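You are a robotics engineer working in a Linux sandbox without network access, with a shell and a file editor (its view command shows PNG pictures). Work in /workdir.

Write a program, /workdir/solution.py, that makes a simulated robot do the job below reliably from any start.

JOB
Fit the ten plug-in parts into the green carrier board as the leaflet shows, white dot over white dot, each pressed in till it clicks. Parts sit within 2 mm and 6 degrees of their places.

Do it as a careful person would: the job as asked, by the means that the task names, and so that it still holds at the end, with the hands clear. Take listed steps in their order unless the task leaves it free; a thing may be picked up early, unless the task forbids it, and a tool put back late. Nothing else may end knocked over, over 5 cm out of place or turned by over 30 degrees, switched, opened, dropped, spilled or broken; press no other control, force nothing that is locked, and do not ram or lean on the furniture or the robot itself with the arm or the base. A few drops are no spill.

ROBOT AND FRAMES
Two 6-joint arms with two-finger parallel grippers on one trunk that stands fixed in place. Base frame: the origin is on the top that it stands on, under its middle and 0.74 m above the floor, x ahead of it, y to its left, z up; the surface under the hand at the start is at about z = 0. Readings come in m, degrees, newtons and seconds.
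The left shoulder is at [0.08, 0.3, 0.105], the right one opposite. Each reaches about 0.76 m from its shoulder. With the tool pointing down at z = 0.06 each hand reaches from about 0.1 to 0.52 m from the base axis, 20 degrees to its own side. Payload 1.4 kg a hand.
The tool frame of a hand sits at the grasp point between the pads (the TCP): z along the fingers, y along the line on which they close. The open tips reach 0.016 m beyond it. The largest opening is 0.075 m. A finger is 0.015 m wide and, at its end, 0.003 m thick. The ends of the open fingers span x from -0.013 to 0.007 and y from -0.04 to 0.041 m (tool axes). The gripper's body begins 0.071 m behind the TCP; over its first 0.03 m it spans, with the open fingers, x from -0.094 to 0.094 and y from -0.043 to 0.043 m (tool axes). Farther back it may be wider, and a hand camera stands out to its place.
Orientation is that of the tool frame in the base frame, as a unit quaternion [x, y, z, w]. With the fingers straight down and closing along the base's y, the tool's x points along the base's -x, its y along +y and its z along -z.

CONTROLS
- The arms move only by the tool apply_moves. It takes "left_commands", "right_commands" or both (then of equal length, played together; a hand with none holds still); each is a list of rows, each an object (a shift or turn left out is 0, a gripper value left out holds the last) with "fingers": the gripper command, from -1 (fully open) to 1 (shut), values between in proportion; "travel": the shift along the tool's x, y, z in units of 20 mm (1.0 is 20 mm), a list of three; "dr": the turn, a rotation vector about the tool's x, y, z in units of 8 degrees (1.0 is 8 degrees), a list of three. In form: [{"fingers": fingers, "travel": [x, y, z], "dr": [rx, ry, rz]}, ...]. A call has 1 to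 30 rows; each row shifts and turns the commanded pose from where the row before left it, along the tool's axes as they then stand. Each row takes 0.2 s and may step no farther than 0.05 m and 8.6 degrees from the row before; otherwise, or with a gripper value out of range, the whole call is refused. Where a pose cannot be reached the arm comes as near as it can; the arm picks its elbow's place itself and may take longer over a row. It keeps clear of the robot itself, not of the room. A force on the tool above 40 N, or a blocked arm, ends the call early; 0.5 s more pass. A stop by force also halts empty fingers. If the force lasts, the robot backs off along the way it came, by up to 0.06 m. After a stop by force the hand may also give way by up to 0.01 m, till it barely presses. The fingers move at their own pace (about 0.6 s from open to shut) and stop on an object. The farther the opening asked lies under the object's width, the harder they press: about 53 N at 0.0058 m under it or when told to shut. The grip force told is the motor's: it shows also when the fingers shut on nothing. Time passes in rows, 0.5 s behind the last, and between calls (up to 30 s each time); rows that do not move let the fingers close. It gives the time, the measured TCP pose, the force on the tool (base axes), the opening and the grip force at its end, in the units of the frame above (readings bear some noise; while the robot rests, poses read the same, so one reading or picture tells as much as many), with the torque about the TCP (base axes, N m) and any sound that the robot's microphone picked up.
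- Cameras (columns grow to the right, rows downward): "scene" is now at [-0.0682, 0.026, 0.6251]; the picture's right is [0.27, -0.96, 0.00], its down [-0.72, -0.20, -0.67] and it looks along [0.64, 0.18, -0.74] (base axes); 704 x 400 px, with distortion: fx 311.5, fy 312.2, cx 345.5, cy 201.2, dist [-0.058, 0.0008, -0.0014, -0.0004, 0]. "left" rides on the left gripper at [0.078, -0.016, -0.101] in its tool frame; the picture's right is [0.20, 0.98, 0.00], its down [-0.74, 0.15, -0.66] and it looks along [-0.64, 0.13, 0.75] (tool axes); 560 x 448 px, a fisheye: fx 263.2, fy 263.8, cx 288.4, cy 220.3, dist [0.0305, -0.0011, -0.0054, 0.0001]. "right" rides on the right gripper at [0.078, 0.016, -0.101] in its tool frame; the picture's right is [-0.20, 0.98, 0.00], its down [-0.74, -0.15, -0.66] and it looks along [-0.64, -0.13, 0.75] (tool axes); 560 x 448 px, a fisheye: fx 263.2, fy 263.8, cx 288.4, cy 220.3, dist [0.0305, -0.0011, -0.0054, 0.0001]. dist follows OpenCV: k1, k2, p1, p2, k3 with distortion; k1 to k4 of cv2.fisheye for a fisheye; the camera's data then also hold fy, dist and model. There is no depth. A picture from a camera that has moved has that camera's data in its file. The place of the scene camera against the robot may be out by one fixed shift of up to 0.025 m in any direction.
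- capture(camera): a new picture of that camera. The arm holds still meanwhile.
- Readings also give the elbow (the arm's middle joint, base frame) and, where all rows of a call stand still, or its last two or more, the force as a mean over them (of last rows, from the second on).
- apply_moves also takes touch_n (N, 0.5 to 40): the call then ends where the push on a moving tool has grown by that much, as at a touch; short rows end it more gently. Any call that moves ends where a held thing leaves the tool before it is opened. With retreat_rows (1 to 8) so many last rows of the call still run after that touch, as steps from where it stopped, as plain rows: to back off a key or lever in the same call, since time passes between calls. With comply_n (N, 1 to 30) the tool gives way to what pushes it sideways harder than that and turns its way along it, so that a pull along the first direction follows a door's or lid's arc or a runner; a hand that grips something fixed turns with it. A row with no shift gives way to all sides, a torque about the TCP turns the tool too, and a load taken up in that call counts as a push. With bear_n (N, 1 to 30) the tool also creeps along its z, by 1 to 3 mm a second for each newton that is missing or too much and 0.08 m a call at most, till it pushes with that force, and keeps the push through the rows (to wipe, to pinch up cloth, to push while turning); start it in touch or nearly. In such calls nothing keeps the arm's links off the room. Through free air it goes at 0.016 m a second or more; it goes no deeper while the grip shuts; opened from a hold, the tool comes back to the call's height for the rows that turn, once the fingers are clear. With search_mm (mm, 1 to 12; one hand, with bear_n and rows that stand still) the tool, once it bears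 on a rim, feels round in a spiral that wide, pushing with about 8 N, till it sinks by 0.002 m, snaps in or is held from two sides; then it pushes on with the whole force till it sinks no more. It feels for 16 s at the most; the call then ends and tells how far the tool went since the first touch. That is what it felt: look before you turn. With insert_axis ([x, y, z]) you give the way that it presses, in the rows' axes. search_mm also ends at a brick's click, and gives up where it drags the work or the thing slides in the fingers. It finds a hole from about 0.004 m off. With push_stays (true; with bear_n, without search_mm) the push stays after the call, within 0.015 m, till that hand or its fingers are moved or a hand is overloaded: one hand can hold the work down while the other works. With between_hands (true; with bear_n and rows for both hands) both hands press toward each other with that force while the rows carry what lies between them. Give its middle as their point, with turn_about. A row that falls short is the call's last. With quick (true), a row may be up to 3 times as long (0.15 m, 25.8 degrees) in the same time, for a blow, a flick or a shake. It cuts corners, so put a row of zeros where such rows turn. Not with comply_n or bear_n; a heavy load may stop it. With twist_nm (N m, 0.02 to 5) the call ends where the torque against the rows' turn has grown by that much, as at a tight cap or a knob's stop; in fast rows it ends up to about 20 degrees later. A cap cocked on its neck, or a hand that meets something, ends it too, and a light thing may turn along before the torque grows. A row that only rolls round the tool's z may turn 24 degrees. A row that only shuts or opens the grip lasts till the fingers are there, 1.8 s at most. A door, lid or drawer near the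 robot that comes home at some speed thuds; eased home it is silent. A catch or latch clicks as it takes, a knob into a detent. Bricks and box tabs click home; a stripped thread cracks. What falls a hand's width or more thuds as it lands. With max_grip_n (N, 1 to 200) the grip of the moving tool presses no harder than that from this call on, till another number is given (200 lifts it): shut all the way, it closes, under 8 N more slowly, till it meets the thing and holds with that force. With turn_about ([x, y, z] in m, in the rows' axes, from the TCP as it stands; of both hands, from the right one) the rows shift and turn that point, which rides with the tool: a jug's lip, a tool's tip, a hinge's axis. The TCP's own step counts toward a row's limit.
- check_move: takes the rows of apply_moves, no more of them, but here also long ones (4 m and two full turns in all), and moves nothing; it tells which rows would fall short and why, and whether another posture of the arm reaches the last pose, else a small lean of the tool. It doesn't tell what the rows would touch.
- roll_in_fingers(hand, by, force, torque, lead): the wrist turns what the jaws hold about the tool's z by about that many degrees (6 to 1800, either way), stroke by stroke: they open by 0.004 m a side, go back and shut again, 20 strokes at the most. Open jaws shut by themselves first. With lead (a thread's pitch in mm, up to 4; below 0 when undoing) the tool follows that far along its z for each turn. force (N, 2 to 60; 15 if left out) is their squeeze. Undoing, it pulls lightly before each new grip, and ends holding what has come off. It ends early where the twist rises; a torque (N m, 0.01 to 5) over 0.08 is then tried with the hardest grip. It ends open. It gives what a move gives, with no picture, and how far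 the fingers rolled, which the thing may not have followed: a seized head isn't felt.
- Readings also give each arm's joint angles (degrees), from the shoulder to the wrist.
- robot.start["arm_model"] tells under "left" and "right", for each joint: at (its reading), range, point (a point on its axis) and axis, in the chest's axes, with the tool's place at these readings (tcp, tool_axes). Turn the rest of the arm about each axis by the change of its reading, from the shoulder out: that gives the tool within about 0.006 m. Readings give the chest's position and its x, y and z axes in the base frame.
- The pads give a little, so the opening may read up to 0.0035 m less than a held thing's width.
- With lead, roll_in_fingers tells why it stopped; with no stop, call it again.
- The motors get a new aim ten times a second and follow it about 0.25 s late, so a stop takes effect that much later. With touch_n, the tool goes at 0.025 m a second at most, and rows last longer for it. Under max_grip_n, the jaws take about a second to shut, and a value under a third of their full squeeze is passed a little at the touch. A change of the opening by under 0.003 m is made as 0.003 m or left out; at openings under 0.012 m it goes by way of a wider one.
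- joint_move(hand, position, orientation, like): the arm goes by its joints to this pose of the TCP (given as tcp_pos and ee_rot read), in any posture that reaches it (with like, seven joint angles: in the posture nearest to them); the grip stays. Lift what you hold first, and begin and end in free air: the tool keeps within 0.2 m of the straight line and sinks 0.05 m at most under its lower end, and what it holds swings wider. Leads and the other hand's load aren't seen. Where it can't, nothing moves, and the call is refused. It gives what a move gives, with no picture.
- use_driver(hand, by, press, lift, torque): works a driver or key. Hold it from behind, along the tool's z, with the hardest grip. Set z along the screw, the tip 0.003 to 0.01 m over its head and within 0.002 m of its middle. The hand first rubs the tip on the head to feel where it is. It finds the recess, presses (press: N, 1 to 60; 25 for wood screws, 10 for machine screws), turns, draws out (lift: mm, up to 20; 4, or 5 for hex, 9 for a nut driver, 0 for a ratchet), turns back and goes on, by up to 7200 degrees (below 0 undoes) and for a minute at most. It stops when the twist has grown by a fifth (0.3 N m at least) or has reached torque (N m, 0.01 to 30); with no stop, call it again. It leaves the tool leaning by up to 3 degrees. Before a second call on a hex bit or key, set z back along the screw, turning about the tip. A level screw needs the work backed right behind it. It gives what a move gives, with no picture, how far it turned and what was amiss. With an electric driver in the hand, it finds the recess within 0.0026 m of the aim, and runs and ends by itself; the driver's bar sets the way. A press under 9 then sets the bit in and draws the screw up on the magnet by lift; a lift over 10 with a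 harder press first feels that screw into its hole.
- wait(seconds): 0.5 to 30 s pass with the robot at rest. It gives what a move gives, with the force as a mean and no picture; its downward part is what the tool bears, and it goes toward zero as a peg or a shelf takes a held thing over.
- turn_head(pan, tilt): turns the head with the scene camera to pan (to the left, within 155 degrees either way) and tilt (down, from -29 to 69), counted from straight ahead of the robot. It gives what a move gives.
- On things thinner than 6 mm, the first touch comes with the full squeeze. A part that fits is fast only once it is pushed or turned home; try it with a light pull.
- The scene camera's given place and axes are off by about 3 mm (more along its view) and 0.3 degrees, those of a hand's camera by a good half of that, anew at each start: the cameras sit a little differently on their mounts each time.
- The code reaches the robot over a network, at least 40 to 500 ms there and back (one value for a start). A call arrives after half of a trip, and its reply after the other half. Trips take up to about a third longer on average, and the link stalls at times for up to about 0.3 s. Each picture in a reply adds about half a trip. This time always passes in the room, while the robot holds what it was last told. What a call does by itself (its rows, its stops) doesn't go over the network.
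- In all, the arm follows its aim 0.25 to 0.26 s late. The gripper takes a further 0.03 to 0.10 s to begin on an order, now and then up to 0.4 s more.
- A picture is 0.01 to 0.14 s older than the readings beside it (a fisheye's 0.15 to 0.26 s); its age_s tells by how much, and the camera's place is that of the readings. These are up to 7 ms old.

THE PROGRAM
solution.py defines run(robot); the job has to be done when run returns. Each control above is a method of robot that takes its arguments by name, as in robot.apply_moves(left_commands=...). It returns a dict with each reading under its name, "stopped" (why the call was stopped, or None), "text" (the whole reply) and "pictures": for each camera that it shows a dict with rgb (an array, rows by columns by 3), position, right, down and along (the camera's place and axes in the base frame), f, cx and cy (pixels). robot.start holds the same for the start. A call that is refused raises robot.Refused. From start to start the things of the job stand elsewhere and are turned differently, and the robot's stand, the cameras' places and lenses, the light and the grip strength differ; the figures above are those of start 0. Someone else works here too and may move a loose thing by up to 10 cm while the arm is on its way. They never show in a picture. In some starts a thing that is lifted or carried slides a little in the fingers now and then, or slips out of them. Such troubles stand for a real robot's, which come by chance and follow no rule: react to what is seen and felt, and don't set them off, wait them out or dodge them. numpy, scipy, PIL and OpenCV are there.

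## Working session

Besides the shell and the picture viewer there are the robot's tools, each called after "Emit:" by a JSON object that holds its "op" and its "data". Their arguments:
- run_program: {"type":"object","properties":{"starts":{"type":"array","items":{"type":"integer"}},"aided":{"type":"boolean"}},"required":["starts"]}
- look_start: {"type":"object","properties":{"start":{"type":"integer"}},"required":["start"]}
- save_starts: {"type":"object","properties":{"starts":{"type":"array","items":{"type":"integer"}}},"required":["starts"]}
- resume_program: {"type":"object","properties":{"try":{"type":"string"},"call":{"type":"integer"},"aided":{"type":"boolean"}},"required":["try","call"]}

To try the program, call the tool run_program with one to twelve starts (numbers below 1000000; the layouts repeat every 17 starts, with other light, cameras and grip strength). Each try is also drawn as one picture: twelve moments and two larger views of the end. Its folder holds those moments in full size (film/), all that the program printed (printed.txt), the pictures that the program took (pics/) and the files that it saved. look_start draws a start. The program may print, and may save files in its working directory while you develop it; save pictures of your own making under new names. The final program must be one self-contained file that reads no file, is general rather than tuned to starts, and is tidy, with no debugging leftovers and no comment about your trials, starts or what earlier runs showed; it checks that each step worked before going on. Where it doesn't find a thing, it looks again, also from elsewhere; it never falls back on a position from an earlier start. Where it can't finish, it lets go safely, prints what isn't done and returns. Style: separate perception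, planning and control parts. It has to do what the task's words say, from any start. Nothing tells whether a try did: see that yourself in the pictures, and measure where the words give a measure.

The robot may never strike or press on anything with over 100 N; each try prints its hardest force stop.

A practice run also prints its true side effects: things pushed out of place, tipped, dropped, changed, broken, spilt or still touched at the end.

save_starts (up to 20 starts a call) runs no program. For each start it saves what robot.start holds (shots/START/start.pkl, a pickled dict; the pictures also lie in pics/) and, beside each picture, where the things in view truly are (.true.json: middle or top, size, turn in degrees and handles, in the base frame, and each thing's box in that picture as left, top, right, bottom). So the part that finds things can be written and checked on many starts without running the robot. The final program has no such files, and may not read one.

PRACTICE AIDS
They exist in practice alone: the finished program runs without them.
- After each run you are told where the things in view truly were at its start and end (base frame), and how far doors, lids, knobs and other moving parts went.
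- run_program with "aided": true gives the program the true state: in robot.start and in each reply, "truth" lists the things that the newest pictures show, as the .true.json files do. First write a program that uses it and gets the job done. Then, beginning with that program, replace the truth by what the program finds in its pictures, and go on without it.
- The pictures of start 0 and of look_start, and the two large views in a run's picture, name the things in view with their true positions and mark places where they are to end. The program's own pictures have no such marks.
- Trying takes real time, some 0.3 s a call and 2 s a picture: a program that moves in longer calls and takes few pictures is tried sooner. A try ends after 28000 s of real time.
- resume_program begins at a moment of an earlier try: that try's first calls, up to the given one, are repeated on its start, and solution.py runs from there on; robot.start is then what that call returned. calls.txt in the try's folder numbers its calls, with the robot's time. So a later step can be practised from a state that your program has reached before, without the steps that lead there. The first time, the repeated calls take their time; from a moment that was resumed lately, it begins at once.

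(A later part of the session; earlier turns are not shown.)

```bash
cd /workdir; cat src/d_z_finding.py src/e_room.py
```

```text
# =============================================================================
# PERCEPTION: finding the board, the leaflet and the parts
# =============================================================================

Sighting = namedtuple("Sighting", "kind pose score")
LEAFLET_WIDTH, LEAFLET_LEAN = 0.42, rad(27)


def find_board(view):
    """The board in a scene view, wherever and however it lies."""
    tint, ground = view.picture.rgb / view.light, view.ground(BOARD_HEIGHT)
    green = (tint[..., 1] > 1.6 * tint[..., 0]) & (tint[..., 1] > 1.2 * tint[..., 2]) & in_work_area(ground) & view.usable
    count, labels, stats, _ = cv2.connectedComponentsWithStats(grow(green, 2).astype(np.uint8))
    best = NO_FIT
    for label in 1 + np.argsort(-stats[1:, cv2.CC_STAT_AREA])[:3]:
        middle, size, angle = cv2.minAreaRect(ground[green & (labels == label)][:, :2].astype(np.float32))
        if not 0.1 < max(size) < 0.3:
            continue
        turns = sorted(rad(angle + np.arange(0, 360, 90)), key=np.sin)
        for turn, (x, y) in itertools.product(turns, sorted(itertools.product((0, -0.015, 0.015), repeat=2), key=norm)):
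            guess = spin(Z, turn, (middle[0] + x, middle[1] + y, BOARD_HEIGHT))
            fit = view.fit(board_model(), guess, belief(guess, guess, [30, 30, 15], [0.5, 0.5, 8]), (4, 3, 2, 1, 0.6))
            best = max(best, fit, key=agreement_of)
            if best.agreement > 0.75:
                return best
    return best if best.agreement > 0.6 else NO_FIT


def find_leaflet(views):
    """The leaflet's frame, at the middle of its lower edge, where paper meets table; None if it isn't seen."""
    cell, best, best_score = 0.004, None, 0.4
    ahead, across = np.meshgrid(np.arange(0.25, 0.66, cell), np.arange(-0.8, 0.8, cell), indexing="ij")
    papers = []
    for view in views:
        tint = (blur(view.picture.rgb, 0.7) + 0.02) / (view.light + 0.02)
        papers.append(np.clip(np.log(tint[..., 2] / tint[..., 0]) / 0.14, 0, 1) * (tint[..., 1] > 0.6))
    for yaw in rad(np.arange(-30, 31, 1.5)):
        points = carry(spin(Z, yaw), np.stack([ahead, across, 0 * ahead], -1))
        seen = [view.sees(points).astype(np.float32) for view in views]
        paper = sum(s * cv2.remap(p, view.pixels(points).astype(np.float32), None, cv2.INTER_LINEAR)
                    for view, p, s in zip(views, papers, seen))

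        def strip(width, rows, cols=0):
            mean = [cv2.blur(image, (round(width / cell), 3)) for image in (paper, sum(seen))]
            return np.roll((mean[0] + 0.05) / (mean[1] + 0.1), (-rows, -round(cols / cell)), (0, 1))

        beyond = LEAFLET_WIDTH / 2 + 0.02
        score = strip(LEAFLET_WIDTH, 2) - strip(LEAFLET_WIDTH, -2) - 0.15 * (strip(0.03, 2, beyond) + strip(0.03, 2, -beyond))
        score[~in_work_area(points)] = 0
        at = np.unravel_index(score[3:-3].argmax(), score[3:-3].shape)
        if score[3:-3][at] > best_score:
            best, best_score = spin(Z, yaw, points[3:-3][at]) @ spin(Y, LEAFLET_LEAN), score[3:-3][at]
    return best


def outline_mask(view, blocks=(), rods=()):
    """The pixels that some blocks and rods cover."""
    mask, back = np.zeros(view.usable.shape, np.uint8), inv(view.camera)
    cube = np.array([p for p in itertools.product((-1, -0.5, 0, 0.5, 1), repeat=3) if 1 in np.abs(p)])
    for pose, half in blocks:
        points = carry(back, np.maximum(carry(pose, cube * half), (-np.inf, -np.inf, 0)))
        points = points[points[:, Z] > 0.25 * norm(points, axis=1)]
        if len(points) > 2:
            cv2.fillConvexPoly(mask, cv2.convexHull(view.picture.project(points).round().astype(np.int32)), 1)
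    for a, b, radius in rods:
        for point in carry(back, span(a, b, 0.015)):
            if point[Z] > max(0.4 * norm(point), 0.12):
                size = view.picture.focal[0] * radius / (norm(point) if view.picture.fisheye else point[Z])
                cv2.circle(mask, tuple(int(v) for v in view.picture.project(point)), int(size), 1, -1)
    return mask > 0


class Blob:
    """A patch that isn't table, to be explained by one of the parts."""

    SLIDE = 8

    def __init__(self, view, mask, open_ground):
        self.view, self.mask = view, mask
        self.middle = view.ground(0.01)[mask].mean(0)
        self.pixel_size = norm(self.middle - place_of(view.camera)) / view.picture.focal[0]
        self.whole = open_ground[grow(mask, 2)].mean() > 0.97
        self._open = np.pad(open_ground.astype(np.float32), self.SLIDE)
        seen = (np.sqrt(view.contrast) - 1) * (grow(mask, 3) & open_ground)[..., None]
        self._seen = np.pad(seen.astype(np.float32), ((self.SLIDE,) * 2,) * 2 + ((0, 0),))
        self._energy = (seen ** 2).sum()

    def explain(self, kind, pose, slide=True):
        """The share of the patch's contrast that a part explains, slid to where it does so best."""
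        model, view = part_model(kind), self.view
        window = view.picture.window(carry(inv(view.camera) @ pose, model.outline), 3)
        left, top, right, bottom = window
        if min(right - left, bottom - top) < 4:
            return Sighting(kind, pose, -1.0)
        drawing = Drawing(view.picture, [(model, inv(view.camera) @ pose)], window, 1 + (self.pixel_size > 1.2 * MM or not slide))
        drawn = np.sqrt(drawing.paint(drawing.expected, 1.2)) - 1
        area = np.s_[top:bottom + 2 * self.SLIDE, left:right + 2 * self.SLIDE]
        gain = (2 * cv2.matchTemplate(self._seen[area], drawn, cv2.TM_CCORR)
                - cv2.matchTemplate(self._open[area], (drawn ** 2).sum(-1), cv2.TM_CCORR))
        row, col = np.unravel_index(gain.argmax(), gain.shape) if slide else (self.SLIDE, self.SLIDE)
        middle = carry(pose, model.middle)
        moved = view.point_at(view.pixels(middle) + (col - self.SLIDE, row - self.SLIDE), middle[Z])
        return Sighting(kind, shift(*(moved - middle)) @ pose, gain[row, col] / self._energy)

    def sightings(self, kind, face, yaws):
        return sorted((self.explain(kind, spin(Z, yaw, (*self.middle[:2], 0)) @ face) for yaw in yaws), key=lambda s: -s.score)

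    def recognise(self, kinds, tumbled=False):
        """The likeliest parts and poses, best first."""
        ways = [(kind, face) for kind in kinds for face in resting_faces(kind)[:6 if tumbled else 1 + (kind in PLUGS)]]
        ways.sort(key=lambda way: -self.sightings(*way, rad(np.arange(0, 360, 51.5)))[0].score)
        found = [s for way in ways[:3] for s in self.sightings(*way, rad(np.arange(0, 360, 15)))]
        return sorted(found, key=lambda s: -s.score)

    def pinpoint(self, sightings, others):
        """The best of some sightings once each has been fitted closely."""
        rivals, results = [], []
        for sighting in sightings:
            if sighting.score > sightings[0].score - 0.2 and all(differ(sighting, rival) for rival in rivals):
                rivals.append(sighting)
        for kind, pose, _ in rivals[:5]:
            prior = belief(pose, np.eye(4), [10, 10, 2], [0.7, 0.7, 10])
            fit = self.view.fit(part_model(kind), pose, prior, (3, 2, 1.2, 0.7), others)
            if fit.pose is not None:
                results.append(Sighting(kind, fit.pose, (fit.agreement + self.explain(kind, fit.pose, slide=False).score) / 2))
        self.results = sorted(results, key=lambda s: -s.score)  # DEBUG
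        return max(results, key=lambda s: s.score, default=sightings[0]._replace(score=0.0))


def differ(a, b):
    """Whether two sightings would look unlike each other."""
    alike = a.pose @ spin(Z, np.linspace(0, 2 * np.pi, SYMMETRY[a.kind], endpoint=False))
    return a.kind != b.kind or norm(twist_between(alike, b.pose)[:, 3:], axis=1).min() > rad(35)


def find_blobs(view, hidden):
    """The patches of a part's size on the table, outside the hidden pixels."""
    ground, camera = view.ground(0.01), place_of(view.camera)
    open_ground = view.usable & ~hidden & in_work_area(ground) & (norm(ground - camera, axis=-1) < 2.2 * camera[Z])
    count, labels, stats, centres = cv2.connectedComponentsWithStats((open_ground & ~view.bare).astype(np.uint8))
    blobs = []
    for label in range(1, count):
        pixel_size = norm(view.point_at(centres[label], 0.01) - place_of(view.camera)) / view.picture.focal[0]
        area, extent = stats[label, cv2.CC_STAT_AREA] * pixel_size ** 2, stats[label, 2:4].max() * pixel_size
        if area > 90 * MM ** 2 and extent < 0.11 and view.bare[grow(labels == label, 2) & (labels != label)].mean() > 0.4:
            blobs.append(Blob(view, labels == label, open_ground))
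    return blobs
# =============================================================================
# PLANNING: what stands where, and how far a hand stays from it
# =============================================================================

Block = namedtuple("Block", "pose half")     # an oriented box: its middle's frame and half its size
Clearance = namedtuple("Clearance", "things robot table")
FAR = 0.05                                   # clearances beyond this are all alike
LINK_RADIUS = 0.045


def block(pose, low, high):
    return Block(pose @ shift(*np.add(low, high) / 2), np.subtract(high, low) / 2)


ROBOT_RODS = [((0.06, y, 0), (0.06, y, 0.10), 0.055) for y in (-0.3, 0.3)] + [((-0.03, 0, 0), (-0.03, 0, 0.07), 0.062)]
MAST = ((-0.03, 0, 0.07), (-0.09, 0, 0.6), 0.04)
ROBOT_BLOCKS = [block(shift(0.06, y, 0), (-0.042, -0.107, -0.1), (0.042, 0.107, 0.015)) for y in (-0.3, 0.3)]


class Part:
    """A loose part. It is doubtful while it has been seen only in part and from afar."""

    def __init__(self):
        self.kind = self.pose = self.model = None
        self.pixel_size, self.doubtful, self.bad_holds, self.setbacks = np.inf, True, set(), 0

    def see(self, kind, pose, pixel_size=np.inf, doubtful=False):
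        self.kind, self.pose, self.model = kind, pose, part_model(kind)
        self.pixel_size, self.doubtful = pixel_size, doubtful
        return self

    @property
    def middle(self):
        return carry(self.pose, self.model.middle)


class World:
    """All that is known of the work area."""

    def __init__(self, board, leaflet):
        self.board, self.leaflet = board, leaflet
        self.loose, self.seated = [], set()

    def seat(self, place):
        return self.board @ seat_on_board(place)

    def riders(self):
        """The seated parts, with their poses on the board."""
        return [(part_model(PLACES[place].kind), seat_on_board(place)) for place in self.seated]

    def fixtures(self):
        return [(board_model(), self.board)] + [(model, self.board @ pose) for model, pose in self.riders()]

    def fixed_blocks(self):
        blocks = [block(self.board, solid.low, solid.high) for solid in board_model().solids[:2]]
        blocks += [block(pose, model.low, model.high) for model, pose in self.fixtures()[1:]]
        return blocks + [block(self.leaflet, (-0.004, -0.215, -0.1), (0.15, 0.215, 0.305))]

    def blocks(self, but=None, free_place=None):
        """Boxes round everything but one part and the socket that it goes to."""
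        blocks = [block(part.pose, part.model.low, part.model.high) for part in self.loose
                  if part is not but and not part.doubtful]
        for place in set(range(len(PLACES))) - self.seated - {free_place}:
            outline = part_model(PLACES[place].kind).high[:2] + SOCKET_WALL * MM
            blocks.append(block(self.seat(place), (*-outline, 0), (*outline, SOCKET_HEIGHT * MM)))
        return blocks + self.fixed_blocks()


@lru_cache(64)
def gripper_points(opening):
    """Points on the gripper, in the tool's frame (opening in mm)."""
    points = []
    for z in (16.3, 11, 5, -3, -12, -26, -40, -55):
        back, front, outer = (np.interp(-z, (-16.3, 12, 55), v) for v in ((-6.6, -33, -98), (6.6, 13, 22), (3, 8, 26)))
        for x, side, y in itertools.product(span(back, front, 8 if z > -10 else 22), (-1, 1), (0, outer)):
            points.append((x, side * (opening / 2 + (y if x > -50 else y / 2)), z))
    points += itertools.product(span(-95, 28, 35), span(-47, 47, 35), (-70, -100))
    return np.array(points) * MM


def hand_points(arm, opening):
    housing = np.array(list(itertools.product((-14, 0, 14), (-14, 14), (-24, 0)))) * MM
    return np.vstack([gripper_points(2 * round(opening / 2 / MM)), carry(arm.mount, housing),
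                      span(place_of(arm.mount), (0, 0, -0.13), 0.025)])


def arm_rods(arm, joints):
    shoulder, elbow, wrist, roll, tool = map(place_of, arm.links(joints + arm.joint_errors))
    return [(shoulder, elbow, LINK_RADIUS), (elbow, wrist, 0.06), (wrist, roll, 0.06), (roll, (roll + 2 * tool) / 3, 0.09)]


def distance_to_blocks(points, blocks):
    """Each point's distance to the nearest block; below 0 inside one."""
    flat = points.reshape(-1, 3)
    (x, y, z), nearest = flat.T.copy(), np.full(len(flat), 1.0)
    for pose, half in blocks:
        middle, reach = place_of(pose), np.abs(pose[:3, :3]) @ half + FAR + LINK_RADIUS * (half[Z] > 0.1)
        near = np.flatnonzero((np.abs(x - middle[X]) < reach[X]) & (np.abs(y - middle[Y]) < reach[Y])
                              & (z < middle[Z] + reach[Z]))
        outside = np.abs((flat[near] - middle) @ pose[:3, :3]) - half
        nearest[near] = np.minimum(nearest[near], norm(np.maximum(outside, 0), axis=1) + np.minimum(outside.max(1), 0))
    return nearest.reshape(points.shape[:-1])


def distance_to_rod(points, a, b, radius):
    offset, length = points - a, np.subtract(b, a)
    along = np.clip((offset * length).sum(-1) / (length ** 2).sum(-1), 0, 1)
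    return norm(offset - along[..., None] * length, axis=-1) - radius


class Room:
    """What one arm has to keep clear of."""

    def __init__(self, arm, blocks, other_arm):
        self.arm, self.blocks, self.rods = arm, blocks, [*ROBOT_RODS, MAST, *other_arm]

    def clearance(self, joints, opening, load=np.zeros((0, 3))):
        """How far the arm stays from things, the robot's body and the table, at each of some joint angles."""
        shoulder, elbow, wrist, roll, tool = self.arm.links(joints + self.arm.joint_errors)
        hand = carry(tool @ self.arm.tool_error, np.vstack([load, hand_points(self.arm, opening)]))
        motors = np.concatenate([place_of(wrist)[:, None], carry(roll, [(0, 0, 0), (0, 0, 0.045)])], 1)
        points = np.concatenate([hand, motors], 1)
        radii = np.r_[np.zeros(hand.shape[1]), [LINK_RADIUS] * motors.shape[1]]
        rods = self.rods + [(place_of(shoulder)[:, None], place_of(elbow)[:, None], 0.04)]
        body = [distance_to_rod(points[:, ::-2], *rod) - radii[::-2] for rod in rods]
        body += [distance_to_blocks(hand, ROBOT_BLOCKS)]
        return Clearance(np.minimum((distance_to_blocks(points, self.blocks) - radii).min(1), FAR),
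                         np.minimum(np.concatenate(body, 1).min(1), FAR), hand[..., Z].min(1))
```

```bash
cd /workdir; cat src/e_z_plans.py src/f_control.py
```

```text
# =============================================================================
# PLANNING: holds, regrasps and routes
# =============================================================================

Hold = namedtuple("Hold", "tool width plugs cost")   # the tool's pose in the part's frame; fit to plug it in?
Step = namedtuple("Step", "hand number hold grasp target final")

APPROACH = 0.032                  # the straight way down to a part, a socket or the table
FINGER_ROOM = 0.008               # by how much the jaws open beyond a part's width, at the least
PITCH_RANGE = rad([-35.5, 48.5])  # beyond it the gripper would come too near the table
TURNING_PITCH = rad(38.5)
HALF_TIP = 0.0066


def holds_along(closing, approach, tip, width, plugs, cost):
    """A hold with the camera on either side."""
    return [Hold(frame(np.array([np.cross(y, approach), y, approach]).T, tip - TIP * approach), width * MM, plugs, cost)
            for y in (closing, -closing)]


@lru_cache(None)
def holds_of(kind):
    """The ways to take a part: from above as it stands, and from its sides, to move it or to turn it over."""
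    model, axes, holds = part_model(kind), np.eye(3), []
    for angle, width, height, plugs in TOP_GRIPS[kind]:
        closing = spin(Z, rad(angle))[:3, X]
        for lean in rad([0, -18, 18]):
            tip = UP * (height * MM + HALF_TIP * abs(np.sin(lean)))
            approach = np.sin(lean) * np.cross(closing, UP) - np.cos(lean) * UP
            holds += holds_along(closing, approach, tip, width, plugs and not lean, 2 * abs(lean) + 0.3 * (not plugs))
    for axis, width, middle in SIDE_GRIPS[kind]:
        faces = [sign * axes[other] for other in range(3) if other != axis for sign in (1, -1)]
        for up, lean in itertools.product(faces, [0, -rad(18), rad(18), -TURNING_PITCH, TURNING_PITCH]):
            if up[Z] > 0 and abs(lean) < TURNING_PITCH:
                continue
            approach = np.sin(lean) * np.cross(axes[axis], up) - np.cos(lean) * up
            tip = np.multiply(middle, MM) + 0.004 * approach
            for face in (face for face in faces if -face @ approach > 0.5):
                floor = min(face @ model.low, face @ model.high) + HALF_TIP * norm(np.cross(face, approach))
                tip += face * max(0, floor + 0.002 - face @ tip)
            holds += holds_along(axes[axis], approach, tip, width, False, 3.5 * lean ** 2)
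    return holds


def eased(tool):
    """Tool poses with their pitch brought into its range, about the fingertips."""
    pitch = pitch_of(tool)
    return tool @ spin(Y, pitch - np.clip(pitch, *PITCH_RANGE), (0, 0, TIP)) @ shift(0, 0, -TIP)


def shortfall(value, wanted):
    return np.maximum(1 - value / wanted, 0)


def canted(tool, width, side):
    """A tool pose that leans sideways as far as a part of this width allows."""
    angle = np.arcsin(min(0.005 / width, 0.22))
    lowest = carry(tool, (0, 0, TIP))[Z] - HALF_TIP * abs(tool[Z, X])
    rise = (width / 2 + FINGER_ROOM) * np.sin(angle) - (lowest - 0.001) * (lowest < 0.006)
    return raised(tool @ spin(X, side * angle, (0, 0, TIP)) @ shift(0, 0, -TIP), rise)


def usable(tools):
    """Which tool poses close about level and come from above."""
    return (np.abs(tools[:, Z, Y]) < 0.25) & (np.abs(pitch_of(tools) - PITCH_RANGE.mean()) < rad(55))


def hold_costs(room, hold, tools, spare=0.0):
    """How awkward each of some tool poses is; infinite where it can't be had with room to spare."""
    costs, able = np.full(len(tools), np.inf), np.flatnonzero(usable(tools))
    tools = eased(tools[able])
    joints = room.arm.joints_for(tools)
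    margin = np.minimum(limit_margin(joints), limit_margin(room.arm.joints_for(raised(tools, APPROACH))) + rad(2))
    reached = margin > rad(2.5) + 12 * spare
    if reached.any():
        free = room.clearance(joints[reached], hold.width + FINGER_ROOM)
        reach = norm(place_of(tools[reached])[:, :2] - room.arm.foot[:2], axis=1)
        cost = (hold.cost + shortfall(margin[reached], rad(15)) + 3 * shortfall(free.things, 0.02) ** 2
                + 3 * shortfall(free.robot, 0.04) ** 2 + 10 * np.maximum(np.abs(reach - 0.3) - 0.1, 0))
        clear = (np.minimum(free.things, free.robot) > 0.002 + spare) & (free.table > -0.001)
        costs[able[reached]] = np.where(clear, cost, np.inf)
    return costs


class Journey:
    """The best way for a part into its socket: at once, or set down and taken anew on the way."""

    REGRASP_COST = 2.5

    def __init__(self, world, part, place, rooms):
        self.world, self.part, self.rooms = world, part, rooms
        self.options = [(name, number, hold) for name in rooms for number, hold in enumerate(holds_of(part.kind))]
        self.seats = world.seat(place) @ spin(Z, np.linspace(0, 2 * np.pi, SYMMETRY[part.kind], endpoint=False))
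        self.plugging = self._costs(self.seats)
        self.plugging[[not hold.plugs for _, _, hold in self.options]] = np.inf

    def _costs(self, poses, spare=0.0):
        return np.array([hold_costs(self.rooms[name], hold, poses @ hold.tool, spare) for name, _, hold in self.options])

    def _spots(self):
        """Free places on the table between the arms' feet."""
        grid = itertools.product(np.arange(0.12, 0.45, 0.04), np.arange(-0.32, 0.33, 0.04), [0.004])
        spots = np.array([(*self.part.middle[:2], 0.004)] + list(grid))
        free = distance_to_blocks(spots, self.world.blocks(self.part) + ROBOT_BLOCKS)
        spots = spots[free > norm(self.part.model.high[:2]) + 0.018]
        return spots[spread_out(spots, 24)]

    @cached_property
    def _detours(self):
        """For each option: the cost of going on by way of the table, and where to set the part down."""
        kind, spots = self.part.kind, self._spots()
        faces = [face for face in resting_faces(kind) if face[Z, Z] > 0.9 or self.part.pose[Z, Z] < -0.5
                 or face[Z, :3] @ self.part.pose[Z, :3] > 0.8]
        rests = np.array([spin(Z, yaw, (*spot[:2], 0)) @ face
                          for face in faces for spot in spots for yaw in rad(np.arange(0, 360, 30))])
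        costs = self._costs(rests, spare=0.008) + 0.5 * norm(place_of(rests) - self.part.middle, axis=1)
        to_go = self.plugging.min(1)
        for _ in range(4):
            onward = costs + (costs + to_go[:, None]).min(0) + self.REGRASP_COST
            to_go = np.minimum(to_go, onward.min(1))
        return onward.min(1), rests[onward.argmin(1)]

    def _taking(self, name, number, hold):
        """The cost and the tool's pose for taking the part where it is."""
        tool = self.part.pose @ hold.tool
        if (name, number) in self.part.bad_holds or not usable(tool[None])[0]:
            return np.inf, tool
        tools = np.array([eased(tool)] + [canted(eased(tool), hold.width, side) for side in (-1, 1)])
        costs = hold_costs(self.rooms[name], hold, tools) + (0, 3, 3)
        return costs.min(), tools[costs.argmin()]

    def next_step(self, favour=None):
        """The hold to take now and where it leads, or None. A favoured step is kept if it is nearly as good."""
        taking, grasps = zip(*(self._taking(*option) for option in self.options))
        taking = np.array(taking) - [0.3 * (favour is not None and favour[:2] == option[:2]) for option in self.options]
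        direct = self.plugging.min(1)
        if (taking + direct).min() < self.REGRASP_COST + 1:
            detour, rests = np.full(len(direct), np.inf), None
        else:
            detour, rests = self._detours
        total = taking + np.minimum(direct, detour)
        best = total.argmin()
        self.cost = total[best]  # DEBUG
        if not np.isfinite(total[best]):
            return None
        final = direct[best] <= detour[best]
        return Step(*self.options[best], grasps[best], self.seats[self.plugging[best].argmin()] if final else rests[best], final)


def spread_out(points, count):
    """The indices of some points that lie far apart, beginning with the first."""
    chosen, distance = [], np.full(len(points), np.inf)
    for _ in range(min(count, len(points))):
        chosen.append(distance.argmax())
        distance = np.minimum(distance, norm(points - points[chosen[-1]], axis=1))
    return chosen


def lifted(arm, joints, height):
    """Joint angles with the tool at least so high; it leans outward where the wrist can't keep it as it is."""
    tool = arm.true_pose(joints)
    rise = max(height - tool[Z, 3], 0)
    higher = arm.joints_for(raised(tool, rise))
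    if limit_margin(higher) < rad(-5):
        higher = joints - (0, rise / max(norm(place_of(tool)[:2] - arm.foot[:2]), 0.15), 0, 0, 0, 0)
    return within_limits(higher, min(rad(2), max(limit_margin(joints), 0)))


def route(room, start, goal, opening, load=np.zeros((0, 3)), margin=0.016):
    """Joint angles that lead low and clear from one posture to another, or None."""
    arm, best, best_slack = room.arm, None, 0.004 - margin
    base = max(arm.true_pose(np.array([start, goal]))[:, Z, 3])
    for rise, reach in itertools.product((0, 0.015, 0.035, 0.06), (None, 0.34, 0.26, 0.19)):
        height = min(base, 0.12) + rise
        ends = [lifted(arm, q, height) for q in (start, goal)]
        ways = [arm.posture(q[0], reach, height, q[5]) for q in (start, goal)] if reach else []
        stops = [start, ends[0], *ways, ends[1], goal]
        path = np.vstack([start] + [span(a, b, rad(4))[1:] for a, b in zip(stops, stops[1:]) if norm(a - b) > 1e-3])
        free = room.clearance(path, opening, load)
        free = np.minimum(np.minimum(free.things, free.robot), free.table - 0.005)
        way = np.r_[0, np.cumsum(norm(np.diff(place_of(arm.true_pose(path)), axis=0), axis=1))]
        wanted = np.minimum(np.minimum(free[0] + 0.25 * way, free[-1] + 0.25 * (way[-1] - way)) - 0.002, margin)
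        slack = (free - wanted).min()
        if slack >= 0:
            return path[1:]
        if slack > best_slack and free[1:-1].min(initial=FAR) > 0.003:
            best, best_slack = path[1:], slack
    return best


def viewpoints(room, target, distance, margin):
    """Joint angles at which a hand's camera has a point well in view from about some distance, the best first."""
    arm = room.arm
    ways = itertools.product(rad(np.arange(0, 360, 30)), rad([-35, -18, 0, 22]), rad([8, 22]), (1, 1.25, 1.6, 2.1))
    tools, costs = [], []
    for yaw, pitch, ahead, factor in ways:
        tool = tool_at(target, yaw, pitch)
        tools.append(tool @ shift(*(factor * distance * np.array([np.sin(ahead), 0, -np.cos(ahead)]) - place_of(arm.mount))))
        costs.append(factor + 0.5 * abs(pitch))
    joints, costs = arm.joints_for(np.array(tools)), np.array(costs)
    joints, costs = (values[limit_margin(joints) > rad(4)] for values in (joints, costs))
    if not len(joints):
        return joints, costs
    free = room.clearance(joints, FULL_OPENING)
    order = [i for i in costs.argsort() if min(free.things[i], free.robot[i], free.table[i] - 0.025) > margin]
    return joints[order], costs[order]
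# =============================================================================
# CONTROL: moving one arm
# =============================================================================

JOINT_LAG = rad([0.3, 0.9, 0.5, 0.8, 0.55, 0.5])   # how far friction keeps a moving joint behind its aim
JOINT_SAG = rad([0.1, 0.1, 0.25, 0, 0, 0])
ROW_SHIFT, ROW_TURN = 0.02, rad(8)                 # the units of a row
LONGEST_CALL = 30


class Setback(Exception):
    """A step hasn't worked out. The job goes on from what is seen afterwards."""


def row_between(a, b):
    twist = twist_between(a, b)
    return {"travel": (twist[:3] / ROW_SHIFT).tolist(), "dr": (twist[3:] / ROW_TURN).tolist()}


def steps_between(a, b, pace):
    distance, angle = gap_between(a, b)
    count = max(1, int(np.ceil(max(distance / pace, angle / rad(7.5)))))
    return [blend(a, b, i / count) for i in range(1, count + 1)]


class Hand:
    """Moves one arm. It keeps track of the commanded pose, since rows are steps from there."""

    def __init__(self, robot, name):
        self.robot, self.name, self.arm = robot, name, Arm(name)
        self.take(robot.start)
        self.aim, self.aim_known = self.arm.read_pose(self.joints), False
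        self.clicks, self.calibrated, self.parked = 0, False, False

    def take(self, reply):
        """Takes in a reply's readings; the TCP's place refines the rounded joint angles."""
        self.reply, self.opening = reply, reply[f"{self.name}_width"]
        q = np.delete(rad(reply[f"{self.name}_joint angles"]), 2)
        place = place_of(self.arm.read_pose(q))
        slopes = (place_of(self.arm.read_pose(q + 1e-5 * np.eye(6))) - place).T / 1e-5
        self.joints = q + slopes.T @ np.linalg.solve(slopes @ slopes.T + 0.02 * np.eye(3), reply[f"{self.name}_tcp_pos"] - place)

    @property
    def pose(self):
        return self.arm.true_pose(self.joints)

    def view(self):
        data = self.robot.capture(camera=self.name)["pictures"][self.name]
        view = hand_view(data, self.arm, self.joints, self.opening)
        keep(self, view)  # DEBUG
        return view

    def call(self, rows, **options):
        """Plays rows; it is a setback if they don't all run."""
        self.take(self.robot.apply_moves(**{f"{self.name}_commands": rows}, **options))
        text = self.reply["text"]
        self.parked, self.clicks = False, self.clicks + bool(re.search(r"heard:.*(snap|click)", text))
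        trouble = self.reply["stopped"] or ("out of reach" in text and "a pose is out of reach")
        if trouble or "bear_n" in options:
            self.aim, self.aim_known = self.arm.read_pose(self.joints), False
        said(self, rows, options)  # DEBUG
        if trouble and "search_mm" not in options:
            raise Setback(trouble)

    def sync(self):
        """Sets the commanded pose afresh. Only for free air."""
        if not self.aim_known:
            self.aim = self.arm.read_pose(within_limits(self.joints - JOINT_SAG, rad(0.5)))
            self.take(self.robot.joint_move(hand=self.name, position=place_of(self.aim).tolist(),
                                            orientation=Rotation.from_matrix(self.aim[:3, :3]).as_quat().tolist()))
            self.aim_known = True

    def _aims(self, path):
        """Commanded poses for a path of joint angles, each joint leading by what friction will take off."""
        aims, last = [self.aim], self.joints
        for q in path:
            moving = np.abs(q - last) > rad(0.12)
            lead = np.where(moving, np.sign(q - last), 0) * JOINT_LAG
            aims += steps_between(aims[-1], self.arm.read_pose(within_limits(q + lead - JOINT_SAG, rad(0.1))), 0.035)
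            last = np.where(moving, q, last)
        return aims + aims[-1:]

    def follow(self, path, opening=None):
        aims = self._aims(path)
        for first in range(0, len(aims) - 1, LONGEST_CALL):
            part = aims[first:first + LONGEST_CALL + 1]
            rows = [row_between(a, b) for a, b in zip(part, part[1:])]
            if opening is not None:
                rows[0]["fingers"] = 1 - 2 * opening / FULL_OPENING
            self.aim = part[-1]
            self.call(rows)
        went(self, path)  # DEBUG

    def _line_to(self, goal):
        path = self.arm.joints_for(np.array(steps_between(self.pose, goal, 0.012)))
        if np.isnan(path).any():
            raise Setback("a pose is out of reach")
        return path

    def glide(self, goal, opening=None):
        """Takes the tool straight to a true pose."""
        self.follow(self._line_to(goal), opening)

    def can_glide(self, goal):
        """Asks the robot whether it would get there."""
        aims = self._aims(self._line_to(goal))
        rows = [row_between(a, b) for a, b in zip(aims, aims[1:])]
        return "fall short" not in self.robot.check_move(**{f"{self.name}_commands": rows})["text"]

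    def settle(self, goal, tolerance, tries=4):
        """Glides to a pose, and again while friction keeps the tool off it. Tells how far off it is."""
        for _ in range(tries):
            self.glide(goal)
            distance, angle = gap_between(goal, self.pose)
            if distance < tolerance and angle < 12 * tolerance:
                break
        return distance

    def rise(self, height):
        """Takes the tool up, leaning it outward if need be."""
        top = self.pose[Z, 3]
        self.follow([lifted(self.arm, self.joints, z) for z in span(top, top + height, 0.012)[1:]])

    def set_opening(self, opening):
        self.call([{"fingers": 1 - 2 * min(opening / FULL_OPENING, 1)}])

    def bear(self, force, rows, **options):
        """Pushes straight down with a force. Tells whether a click was heard."""
        clicks = self.clicks
        self.call([{}] * rows, bear_n=force, insert_axis=(-self.pose[Z, :3]).tolist(), **options)
        return self.clicks > clicks

    def ease_off(self):
        self.bear(1, 3)
```

```bash
cd /workdir; cat src/g_job.py dev/debug.py
```

```text
# =============================================================================
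# CONTROL: looking round
# =============================================================================

PARK = rad(-80), 0.22, 0.15       # swing, reach and height of an idle hand
HEAD_TILT = 56
CLOSE_LOOK = 0.9 * MM             # the size of a pixel from which a part can be placed exactly


class Workplace:
    """Keeps the world's model up with what the cameras show, and takes the hands through that world."""

    def __init__(self, robot):
        self.robot, self.hands = robot, {name: Hand(robot, name) for name in SIDES}
        self.scene_shift, self.world, self.calibration = np.zeros(3), None, None

    # ---- moving about

    def other(self, hand):
        return next(other for other in self.hands.values() if other is not hand)

    def room(self, hand, but=None, free_place=None):
        """What a hand must keep clear of while the other one is parked."""
        other = self.other(hand).arm
        return Room(hand.arm, self.world.blocks(but, free_place), arm_rods(other, other.posture(*PARK)))

    def travel(self, hand, joints, opening=None, carried=None, held=None):
        hand.sync()
        load = carry(held, carried.model.outline) if carried else np.zeros((0, 3))
        path = route(self.room(hand, carried), hand.joints, joints, max(hand.opening, opening or 0), load)
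        if path is None:
            raise Setback("there is no clear way")
        hand.follow(path, opening)

    def park(self, hand):
        if not hand.parked:
            self.travel(hand, hand.arm.posture(*PARK))
            hand.parked = True

    def use(self, name):
        """A hand that is ready to work, with the other one out of its way."""
        hand = self.hands[name]
        self.park(self.other(hand))
        if not hand.calibrated:
            self.calibrate(hand)
        return hand

    # ---- getting to know the place

    def scene_view(self, data, joints):
        picture = Picture(data)
        view = View(picture, shift(*self.scene_shift) @ picture.given, picture.valid)
        arms = [rod for hand, q in zip(self.hands.values(), joints) for rod in arm_rods(hand.arm, q)]
        return View(picture, view.camera, ~outline_mask(view, rods=arms))

    def scene_shot(self, pan):
        self.robot.turn_head(pan=pan, tilt=HEAD_TILT)
        return self.robot.capture(camera="scene")["pictures"]["scene"], [hand.joints for hand in self.hands.values()]

    def set_up(self):
        """Draws the hands back, finds the board and the leaflet, calibrates an arm and looks for the parts."""
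        shots = [(self.robot.start["pictures"]["scene"], [hand.joints for hand in self.hands.values()])]
        for hand in self.hands.values():
            hand.sync()
            back = hand.arm.posture(hand.joints[0], *PARK[1:], hand.joints[5])
            hand.follow([*span(hand.joints, back, rad(5))[1:], *span(back, hand.arm.posture(*PARK), rad(6))[1:]])
            hand.parked = True
        board, leaflet = NO_FIT, None
        for pan in (0, 35, -35):
            shots.insert(0, self.scene_shot(pan))
            views = [self.scene_view(*shot) for shot in shots]
            board, leaflet = max(board, find_board(views[0]), key=agreement_of), find_leaflet(views)
            if board.pose is not None and leaflet is not None:
                break
        else:
            raise Setback("the board or the leaflet isn't to be seen")
        seen_at = place_of(board.pose)
        self.world = World(spin(Z, heading(board.pose), (*seen_at[:2], BOARD_HEIGHT)), leaflet)
        self.calibration = Calibration([hand.arm for hand in self.hands.values()], self.world.board)
        self.use(min(self.hands, key=lambda name: norm(self.hands[name].arm.foot - seen_at)))
        self.scene_shift = place_of(self.world.board) - seen_at
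        views = [self.scene_view(*shot) for shot in shots]
        corrected = find_leaflet(views)
        self.world.leaflet = leaflet if corrected is None else corrected
        note("set up", self.world.board, self.scene_shift, self.world.leaflet)  # DEBUG
        for view in reversed(views):
            self.observe(view)

    def calibrate(self, hand):
        """Looks at the board from several sides, to learn the arm's errors and the camera's place on the hand."""
        arm, mounts = hand.arm, []
        joints, costs = viewpoints(self.room(hand), place_of(self.world.board), 0.21, 0.04)
        joints = joints[costs < costs.min(initial=np.inf) + 0.7]
        chosen = list(joints[spread_out(joints * (2, 2, 2, 1.5, 1.5, 1), 6)])
        while chosen:
            try:
                self.travel(hand, chosen.pop(int(norm(chosen - hand.joints, axis=1).argmin())), 0.05)
            except Setback:
                continue
            view = hand.view()
            doubt = 0.045 if len(self.calibration.sightings[arm]) < 2 else 0.015
            board = fit_board(view, self.world.board, doubt, riders=self.world.riders())
            if board.pose is not None:
                note("calibrate", board.agreement, twist_between(self.world.board, board.pose))  # DEBUG
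                self.calibration.add(arm, hand.joints, inv(view.camera) @ board.pose)
                self.world.board = self.calibration.board
                mounts.append(fit_fingers(view, [(board_model(), board.pose)]))
                note("   mount", mounts[-1].agreement, place_of(mounts[-1].pose))  # DEBUG
        if len(mounts) < 2:
            raise Setback(f"the {hand.name} hand's camera doesn't see the board")
        mounts = [place_of(mount.pose) for mount in mounts if mount.agreement > 0.75]
        if mounts:
            arm.mount = frame(arm.mount[:3, :3], np.median(mounts, 0))
        self.calibration.solve()
        self.world.board, hand.calibrated = self.calibration.board, True
        note("calibrated", hand.name, deg(arm.joint_errors), place_of(arm.mount))  # DEBUG

    # ---- keeping track of the loose parts

    def observe(self, view, focus=None):
        """Brings the list of loose parts up to date with a view. The part in focus is placed exactly, or dropped from it."""
        world = self.world
        hidden = outline_mask(view, world.fixed_blocks() + ROBOT_BLOCKS, ROBOT_RODS)
        for model, pose in view.props:
            hidden |= Drawing(view.picture, [(model, inv(view.camera) @ pose)], (0, 0, *view.picture.size), 1).cover(0) > 0
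        hidden, seen = grow(hidden, 2), []
        for blob in find_blobs(view, hidden):
            near = [part for part in world.loose if part not in seen and norm((part.middle - blob.middle)[:2]) < 0.025]
            part = min(near, key=lambda part: norm(part.middle - blob.middle), default=Part())
            sharper = blob.whole and (part.doubtful or blob.pixel_size < 0.5 * part.pixel_size)
            if part is focus or part.kind is None or (sharper and (focus is None or part.doubtful)):
                if not self.identify(blob, part, exactly=part is focus):
                    continue
            seen.append(part)
        world.loose = seen + [part for part in world.loose if part not in seen and part is not focus
                              and not view.shows_bare(part.middle, hidden)]
        listed(self, view)  # DEBUG

    def identify(self, blob, part, exactly):
        """Tells whether a patch is one of the parts that are still wanted, and if so notes it."""
        kinds = {PLACES[place].kind for place in range(len(PLACES)) if place not in self.world.seated}
        tries = [(kinds, False)] + [(kinds, True)] * (blob.pixel_size < CLOSE_LOOK and (exactly or blob.whole))
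        best = Sighting(None, None, 0.0)
        for some, tumbled in [([part.kind], False)] * exactly + tries:
            sightings = blob.recognise(some, tumbled)
            best = max(best, blob.pinpoint(sightings, self.world.fixtures()) if exactly else sightings[0], key=lambda s: s.score)
            if best.score > 0.75:
                break
        identified(self, blob, best, exactly)  # DEBUG
        if best.score > (0.55 if exactly or not blob.whole else 0.25):
            part.see(best.kind, best.pose, blob.pixel_size, doubtful=not (exactly or blob.whole))
            return True
        return False

    def inspect(self, point, distance, focus=None):
        """Looks at a point with whichever hand sees it best. Tells whether one could."""
        options = [(costs[0], name, joints[0]) for name, hand in self.hands.items()
                   for joints, costs in [viewpoints(self.room(hand), point, distance, 0.012)] if len(costs)]
        if not options:
            return False
        _, name, joints = min(options, key=lambda option: option[0] + norm(self.hands[option[1]].arm.foot - point))
        hand = self.use(name)
        self.travel(hand, joints, FULL_OPENING)
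        self.observe(hand.view(), focus)
        return True

    def find(self, kind, near):
        """A loose part of a kind. If none is known, it is sought from the head and then with the hands."""
        def known(doubtful):
            parts = [part for part in self.world.loose if part.kind == kind and part.doubtful <= doubtful]
            return min(parts, key=lambda part: (part.doubtful, part.setbacks, norm(part.middle - near)), default=None)

        if not known(False):
            for hand in self.hands.values():
                self.park(hand)
            self.observe(self.scene_view(*self.scene_shot(0)))
        spots = [np.array([x, y, 0.01]) for x in (0.12, 0.28, 0.44) for y in np.arange(-0.45, 0.65, 0.18)]
        for spot in sorted(spots, key=lambda spot: norm(spot - near)):
            if known(True):
                break
            with suppress(Setback):
                self.inspect(spot, 0.24)
        return known(True)


# =============================================================================
# CONTROL: the job
# =============================================================================

ORDER = [0, 1, 2, 3, 4, 5, 6, 9, 7, 8]    # the leaflet leaves the order of the last three free
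MOST_GRASPS = 12                          # for one place
RIM = 0.0062                              # a plug that rests on its socket stands this much too high
PRESS_N = 28


class Job(Workplace):
    def run(self):
        with suppress(Setback):
            self.set_up()
            for place in ORDER:
                self.fill(place)
        for hand in self.hands.values():
            with suppress(Setback):
                self.park(hand)
        missing = [place for place in ORDER if self.world is None or place not in self.world.seated]
        print("Not fitted: " + ", ".join(PLACES[place].kind for place in missing) if missing else "All ten parts are fitted.")

    def fill(self, place):
        """Gets a part into one place of the board, by as many grasps as it takes."""
        near = place_of(self.world.seat(place))
        for _ in range(MOST_GRASPS):
            part = self.find(PLACES[place].kind, near)
            if part is None:
                return
            near = part.middle
            note("=====", place, part.kind, part.middle)  # DEBUG
            try:
                step = self.hover_over(part, place)
                self.handle(self.hands[step.hand], part, place, step)
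            except Setback as setback:
                note("SETBACK", setback)  # DEBUG
                part.setbacks += 1
            if place in self.world.seated:
                return

    def hover_over(self, part, place):
        """Brings a hand over a part, looks at it closely and gives the step to take with it."""
        step, looked, kind = None, False, part.kind
        for _ in range(6):
            if part not in self.world.loose or part.kind != kind:
                raise Setback("the part isn't where it was seen")
            rooms = {name: self.room(hand, part, place) for name, hand in self.hands.items()}
            step = Journey(self.world, part, place, rooms).next_step(step)
            planned(self, part, step)  # DEBUG
            if step is None:
                if looked or not self.inspect(part.middle, 0.19, part):
                    part.doubtful = True
                    break
            else:
                hand, hover = self.use(step.hand), raised(step.grasp, APPROACH)
                distance, angle = gap_between(hand.pose, hover)
                if looked and distance < 0.015 and angle < rad(20):
                    return step
                self.travel(hand, within_limits(hand.arm.joints_for(hover), rad(0.5)), min(step.hold.width + 0.022, FULL_OPENING))
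                self.observe(hand.view(), part)
            looked = True
        raise Setback("there is no way to take the part")

    def handle(self, hand, part, place, step):
        """Picks a part up and plugs it in or sets it down. Whatever happens, the hand ends empty and clear."""
        try:
            held = self.pick_up(hand, part, place, step)
            if step.final:
                self.plug_in(hand, part, held, place, step.target)
            else:
                self.set_down(hand, part, held, step.target)
        except Setback:
            hand.set_opening(hand.opening + FINGER_ROOM)
            hand.rise(APPROACH)
            raise

    def pick_up(self, hand, part, place, step):
        """Takes a part from the table, and gives its pose in the tool's frame."""
        hold, room = step.hold, self.room(hand, part, place)
        joints = hand.arm.joints_for(step.grasp)[None]
        openings = np.minimum(hold.width + FINGER_ROOM + np.array([0.008, 0.004, 0]), FULL_OPENING)
        opening = max(openings, key=lambda width: min(room.clearance(joints, width).things[0], 0.004))
        hand.glide(raised(step.grasp, APPROACH - 0.003), opening)
        if not hand.can_glide(step.grasp):
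            part.bad_holds.add((step.hand, step.number))
            raise Setback("the arm can't get down to the part")
        if hand.settle(step.grasp, 0.0015, 3) > 0.004:
            raise Setback("the fingers don't get down to the part")
        hand.set_opening(0)
        if not hold.width - 0.004 < hand.opening < hold.width + 0.002:
            raise Setback("the fingers haven't closed on the part as planned")
        off = twist_between(np.eye(4), inv(hand.pose) @ part.pose @ hold.tool)
        held = nudge(np.eye(4), off * (1, 0, 1, 0, 1, 0)) @ inv(hold.tool)
        grasped(self, hand, part, step, off)  # DEBUG
        hand.rise(APPROACH)
        return self.check_held(hand, part, held, hand.view())

    def check_held(self, hand, part, held, view):
        fit = fit_held(view, part.model, hand.pose, held, self.world.fixtures())
        in_hand(self, hand, part, held, fit)  # DEBUG
        if fit.pose is None:
            raise Setback("the part isn't seen between the fingers")
        part.see(part.kind, hand.pose @ fit.pose)
        return fit.pose

    def bring(self, hand, part, held, target):
        joints = hand.arm.joints_for(raised(eased(target @ inv(held)), APPROACH))
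        if limit_margin(joints) < rad(-3):
            raise Setback("the part can't be brought there as it is held")
        self.travel(hand, within_limits(joints, rad(0.5)), carried=part, held=held)

    def set_down(self, hand, part, held, target):
        self.bring(hand, part, held, target)
        held = self.check_held(hand, part, held, hand.view())
        tool = eased(target @ inv(held))
        lowest = carry(tool @ held, part.model.outline)[:, Z].min()
        hand.glide(raised(tool, 0.006 - lowest))
        hand.glide(raised(tool, -0.002 - lowest))
        hand.set_opening(hand.opening + 0.014)
        part.see(part.kind, target)
        part.bad_holds.clear()
        hand.rise(APPROACH + 0.005)

    def look_at_socket(self, hand, part, held, seat):
        """The seat and the held part as the hand's camera shows them."""
        view = hand.view()
        carried = [(part.model, hand.pose @ held)]
        board = fit_board(view, self.world.board, 0, carried, self.world.riders())
        if board.pose is None:
            board = fit_board(view, self.world.board, 0.015, carried, self.world.riders())
        if board.pose is None:
            raise Setback("the board isn't seen")
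        fixtures = [(model, board.pose @ inv(self.world.board) @ pose) for model, pose in self.world.fixtures()]
        fit = fit_held(view, part.model, hand.pose, held, fixtures)
        seat = board.pose @ inv(self.world.board) @ seat
        at_socket(self, hand, part, held, fit, board, seat)  # DEBUG
        if fit.pose is None:
            raise Setback("the part isn't seen between the fingers")
        return seat, fit.pose

    def plug_in(self, hand, part, held, place, seat):
        self.bring(hand, part, held, seat)
        clicks = hand.clicks
        for attempt in range(4):
            hand.glide(raised(seat @ inv(held), RIM + 0.008))
            seen_seat, seen_held = self.look_at_socket(hand, part, held, seat)
            hand.settle(raised(seen_seat @ inv(seen_held), RIM + 0.003), 0.0007)
            hand.bear(5, 8)
            seen_seat, seen_held = self.look_at_socket(hand, part, held, seat)
            off = twist_between(seen_seat, hand.pose @ seen_held)
            if off[Z] > RIM - 0.002 and np.abs(off[:2]).max() > 0.0007:
                hand.bear(PRESS_N, 10, search_mm=3)
            if hand.clicks == clicks:
                hand.bear(PRESS_N, 12)
            self.look_at_socket(hand, part, held, seat)  # DEBUG
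            hand.ease_off()
            if hand.clicks > clicks:
                break
            hand.rise(0.025)
            hand.sync()
        else:
            raise Setback("the part doesn't go in")
        hand.set_opening(hand.opening + FINGER_ROOM + 0.002)
        self.world.loose.remove(part)
        self.world.seated.add(place)
        hand.rise(APPROACH + 0.01)
        hand.view()  # DEBUG


def run(robot):
    Job(robot).run()

# ---------------- development only
import os, pickle, time as _time, traceback
np.set_printoptions(precision=3, suppress=True, linewidth=200)
_SC = np.r_[[1000] * 3, [57.296] * 3]
_NAMES = {'motor driver module':'driver','regulator module':'regulator','processor module':'processor','motion sensor module':'sensor','radio module':'radio','power relay':'relay','fuse cartridge':'fuse','round buzzer':'buzzer'}
class _D: n = 0; t = 0; log = []; truth = []; t0 = _time.time(); moves = []; wait = 0
class _Proxy:
    def __init__(s, r): s.r = r; s.start = r.start; s.Refused = r.Refused
    def __getattr__(s, name):
        def f(**kw):
            t = _time.time()
            try: out = getattr(s.r, name)(**kw)
            finally: _D.n += 1; _D.wait += _time.time() - t
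            _D.t = out.get('time', _D.t); _D.last = out
            if out.get('truth'): _D.truth = out['truth']
            return out
        return f
def _f(x):
    if isinstance(x, np.ndarray):
        if x.shape == (4, 4): return f"{(x[:3,3]*1000).round(1)} y{deg(heading(x)):.1f}"
        if x.shape == (6,) and np.abs(x).max() < 0.2: return str((x * _SC).round(1))
        if x.shape == (3,): return str((x * 1000).round(1))
        return str(x.round(2))
    if isinstance(x, (float, np.floating)): return f"{x:.2f}"
    return str(x)
def note(*a): print(f"[{_D.n} {_D.t:.0f}s]", *map(_f, a), flush=True)
def keep(hand, view):
    d = {k: v for k, v in _D.last['pictures'][hand.name].items() if k != 'rgb'}
    _D.log.append(dict(n=_D.n, h=hand.name, data=d, camera=view.camera, tool=hand.pose, joints=hand.joints.copy(), opening=hand.opening, mount=hand.arm.mount.copy(), truth=_D.truth, seated=set(_D.job.world.seated), wboard=_D.job.world.board, tag='view'))
def said(hand, rows, options):
    r = hand.reply
    extra = [l for l in r['text'].split('\n') if not l.startswith(('left_', 'right_', 'time', 'chest', 'head', 'left joints', 'right joints', 'truth', 'stops so far'))]
    if options or r['stopped'] or any(extra): note('   call', hand.name, len(rows), {k: v for k, v in options.items() if k != 'insert_axis'}, place_of(hand.pose), 'F', r[hand.name + '_wrist_force'], 'w', r[hand.name + '_width'] * 1000, ' | '.join(extra)[:400])
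def went(hand, path): _D.moves.append(dict(n=_D.n, h=hand.name, path=np.array(path), end=hand.joints.copy(), aim=hand.arm.read_joints(hand.aim), known=hand.aim_known))
def _true(kind, at):
    c = [t for t in _D.truth if _NAMES.get(t['name']) == kind]
    return min(c, key=lambda t: norm(np.subtract(t['centre'], at)), default=None)
def _vs(kind, pose):
    m = carry(pose, part_model(kind).middle); t = _true(kind, m)
    if t is None: return ''
    per = 360 / SYMMETRY[kind] if t['tilt'] < 45 else 360
    yaw = deg(heading(pose)) if pose[2, 2] > 0.7 else deg(np.arctan2(pose[0, 2], -pose[1, 2]))
    return f"| vs truth {((m - t['centre']) * 1000).round(0)} yaw {(yaw - t['yaw'] + per / 2) % per - per / 2:.0f} tilt {deg(np.arccos(np.clip(pose[2,2],-1,1))):.0f}/{t['tilt']}"
def listed(job, view):
    if not view.picture.fisheye: note('scene', [(p.kind[:4] + '?' * p.doubtful, (p.middle[:2] * 1000).round().tolist()) for p in job.world.loose])
def identified(job, blob, best, exactly):
    if best.kind is None: return note('   blob unexplained', blob.middle)
    if exactly or blob.view.picture.fisheye:
        note('   seen' + ' exactly' * exactly, best.kind, best.score, best.pose, 'whole' * bool(blob.whole), [(s.kind[:3], round(float(s.score), 3), round(deg(heading(s.pose)))) for s in blob.results] if exactly else '', _vs(best.kind, best.pose))
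    if exactly: _D.log[-1].update(tag='look', kind=best.kind, pose=best.pose, score=best.score)
def planned(job, part, step):
    if step is None: return note('   no plan')
    note('   plan', step.hand, step.number, 'w', step.hold.width * 1000, 'pitch', round(deg(pitch_of(step.grasp))), 'cant', round(deg(step.grasp[2, 1])), 'final' if step.final else _f(step.target) + f' up {step.target[2,:3].round()}')
def grasped(job, hand, part, step, off): note('   grasped w', hand.opening * 1000, 'off', off)
def in_hand(job, hand, part, held, fit):
    if fit.pose is None: return note('   in hand: none')
    note('   in hand', fit.agreement, twist_between(np.eye(4), fit.pose @ inv(held)), _vs(part.kind, hand.pose @ fit.pose))
    _D.log[-1].update(tag='held', kind=part.kind, pose=hand.pose @ fit.pose, score=fit.agreement)
def at_socket(job, hand, part, held, fit, board, seat):
    if fit.pose is None: return note('   socket: no part')
    note('   socket b', board.agreement, twist_between(job.world.board, board.pose)[:3], 'p', fit.agreement, twist_between(np.eye(4), fit.pose @ inv(held)), 'OFF', twist_between(seat, hand.pose @ fit.pose))
    _D.log[-1].update(tag='socket', kind=part.kind, pose=hand.pose @ fit.pose, score=fit.agreement, board=board.pose, seat=seat)
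def run(robot):
    _D.truth = robot.start.get('truth', [])
    _D.job = Job(_Proxy(robot))
    try: _D.job.run()
    finally:
        pickle.dump(dict(log=_D.log, moves=_D.moves), open('log.pkl', 'wb'))
        print('real', round(_time.time() - _D.t0), 'waiting', round(_D.wait), 'cpu', round(_time.process_time()), 'calls', _D.n, 'sim', _D.t)
```

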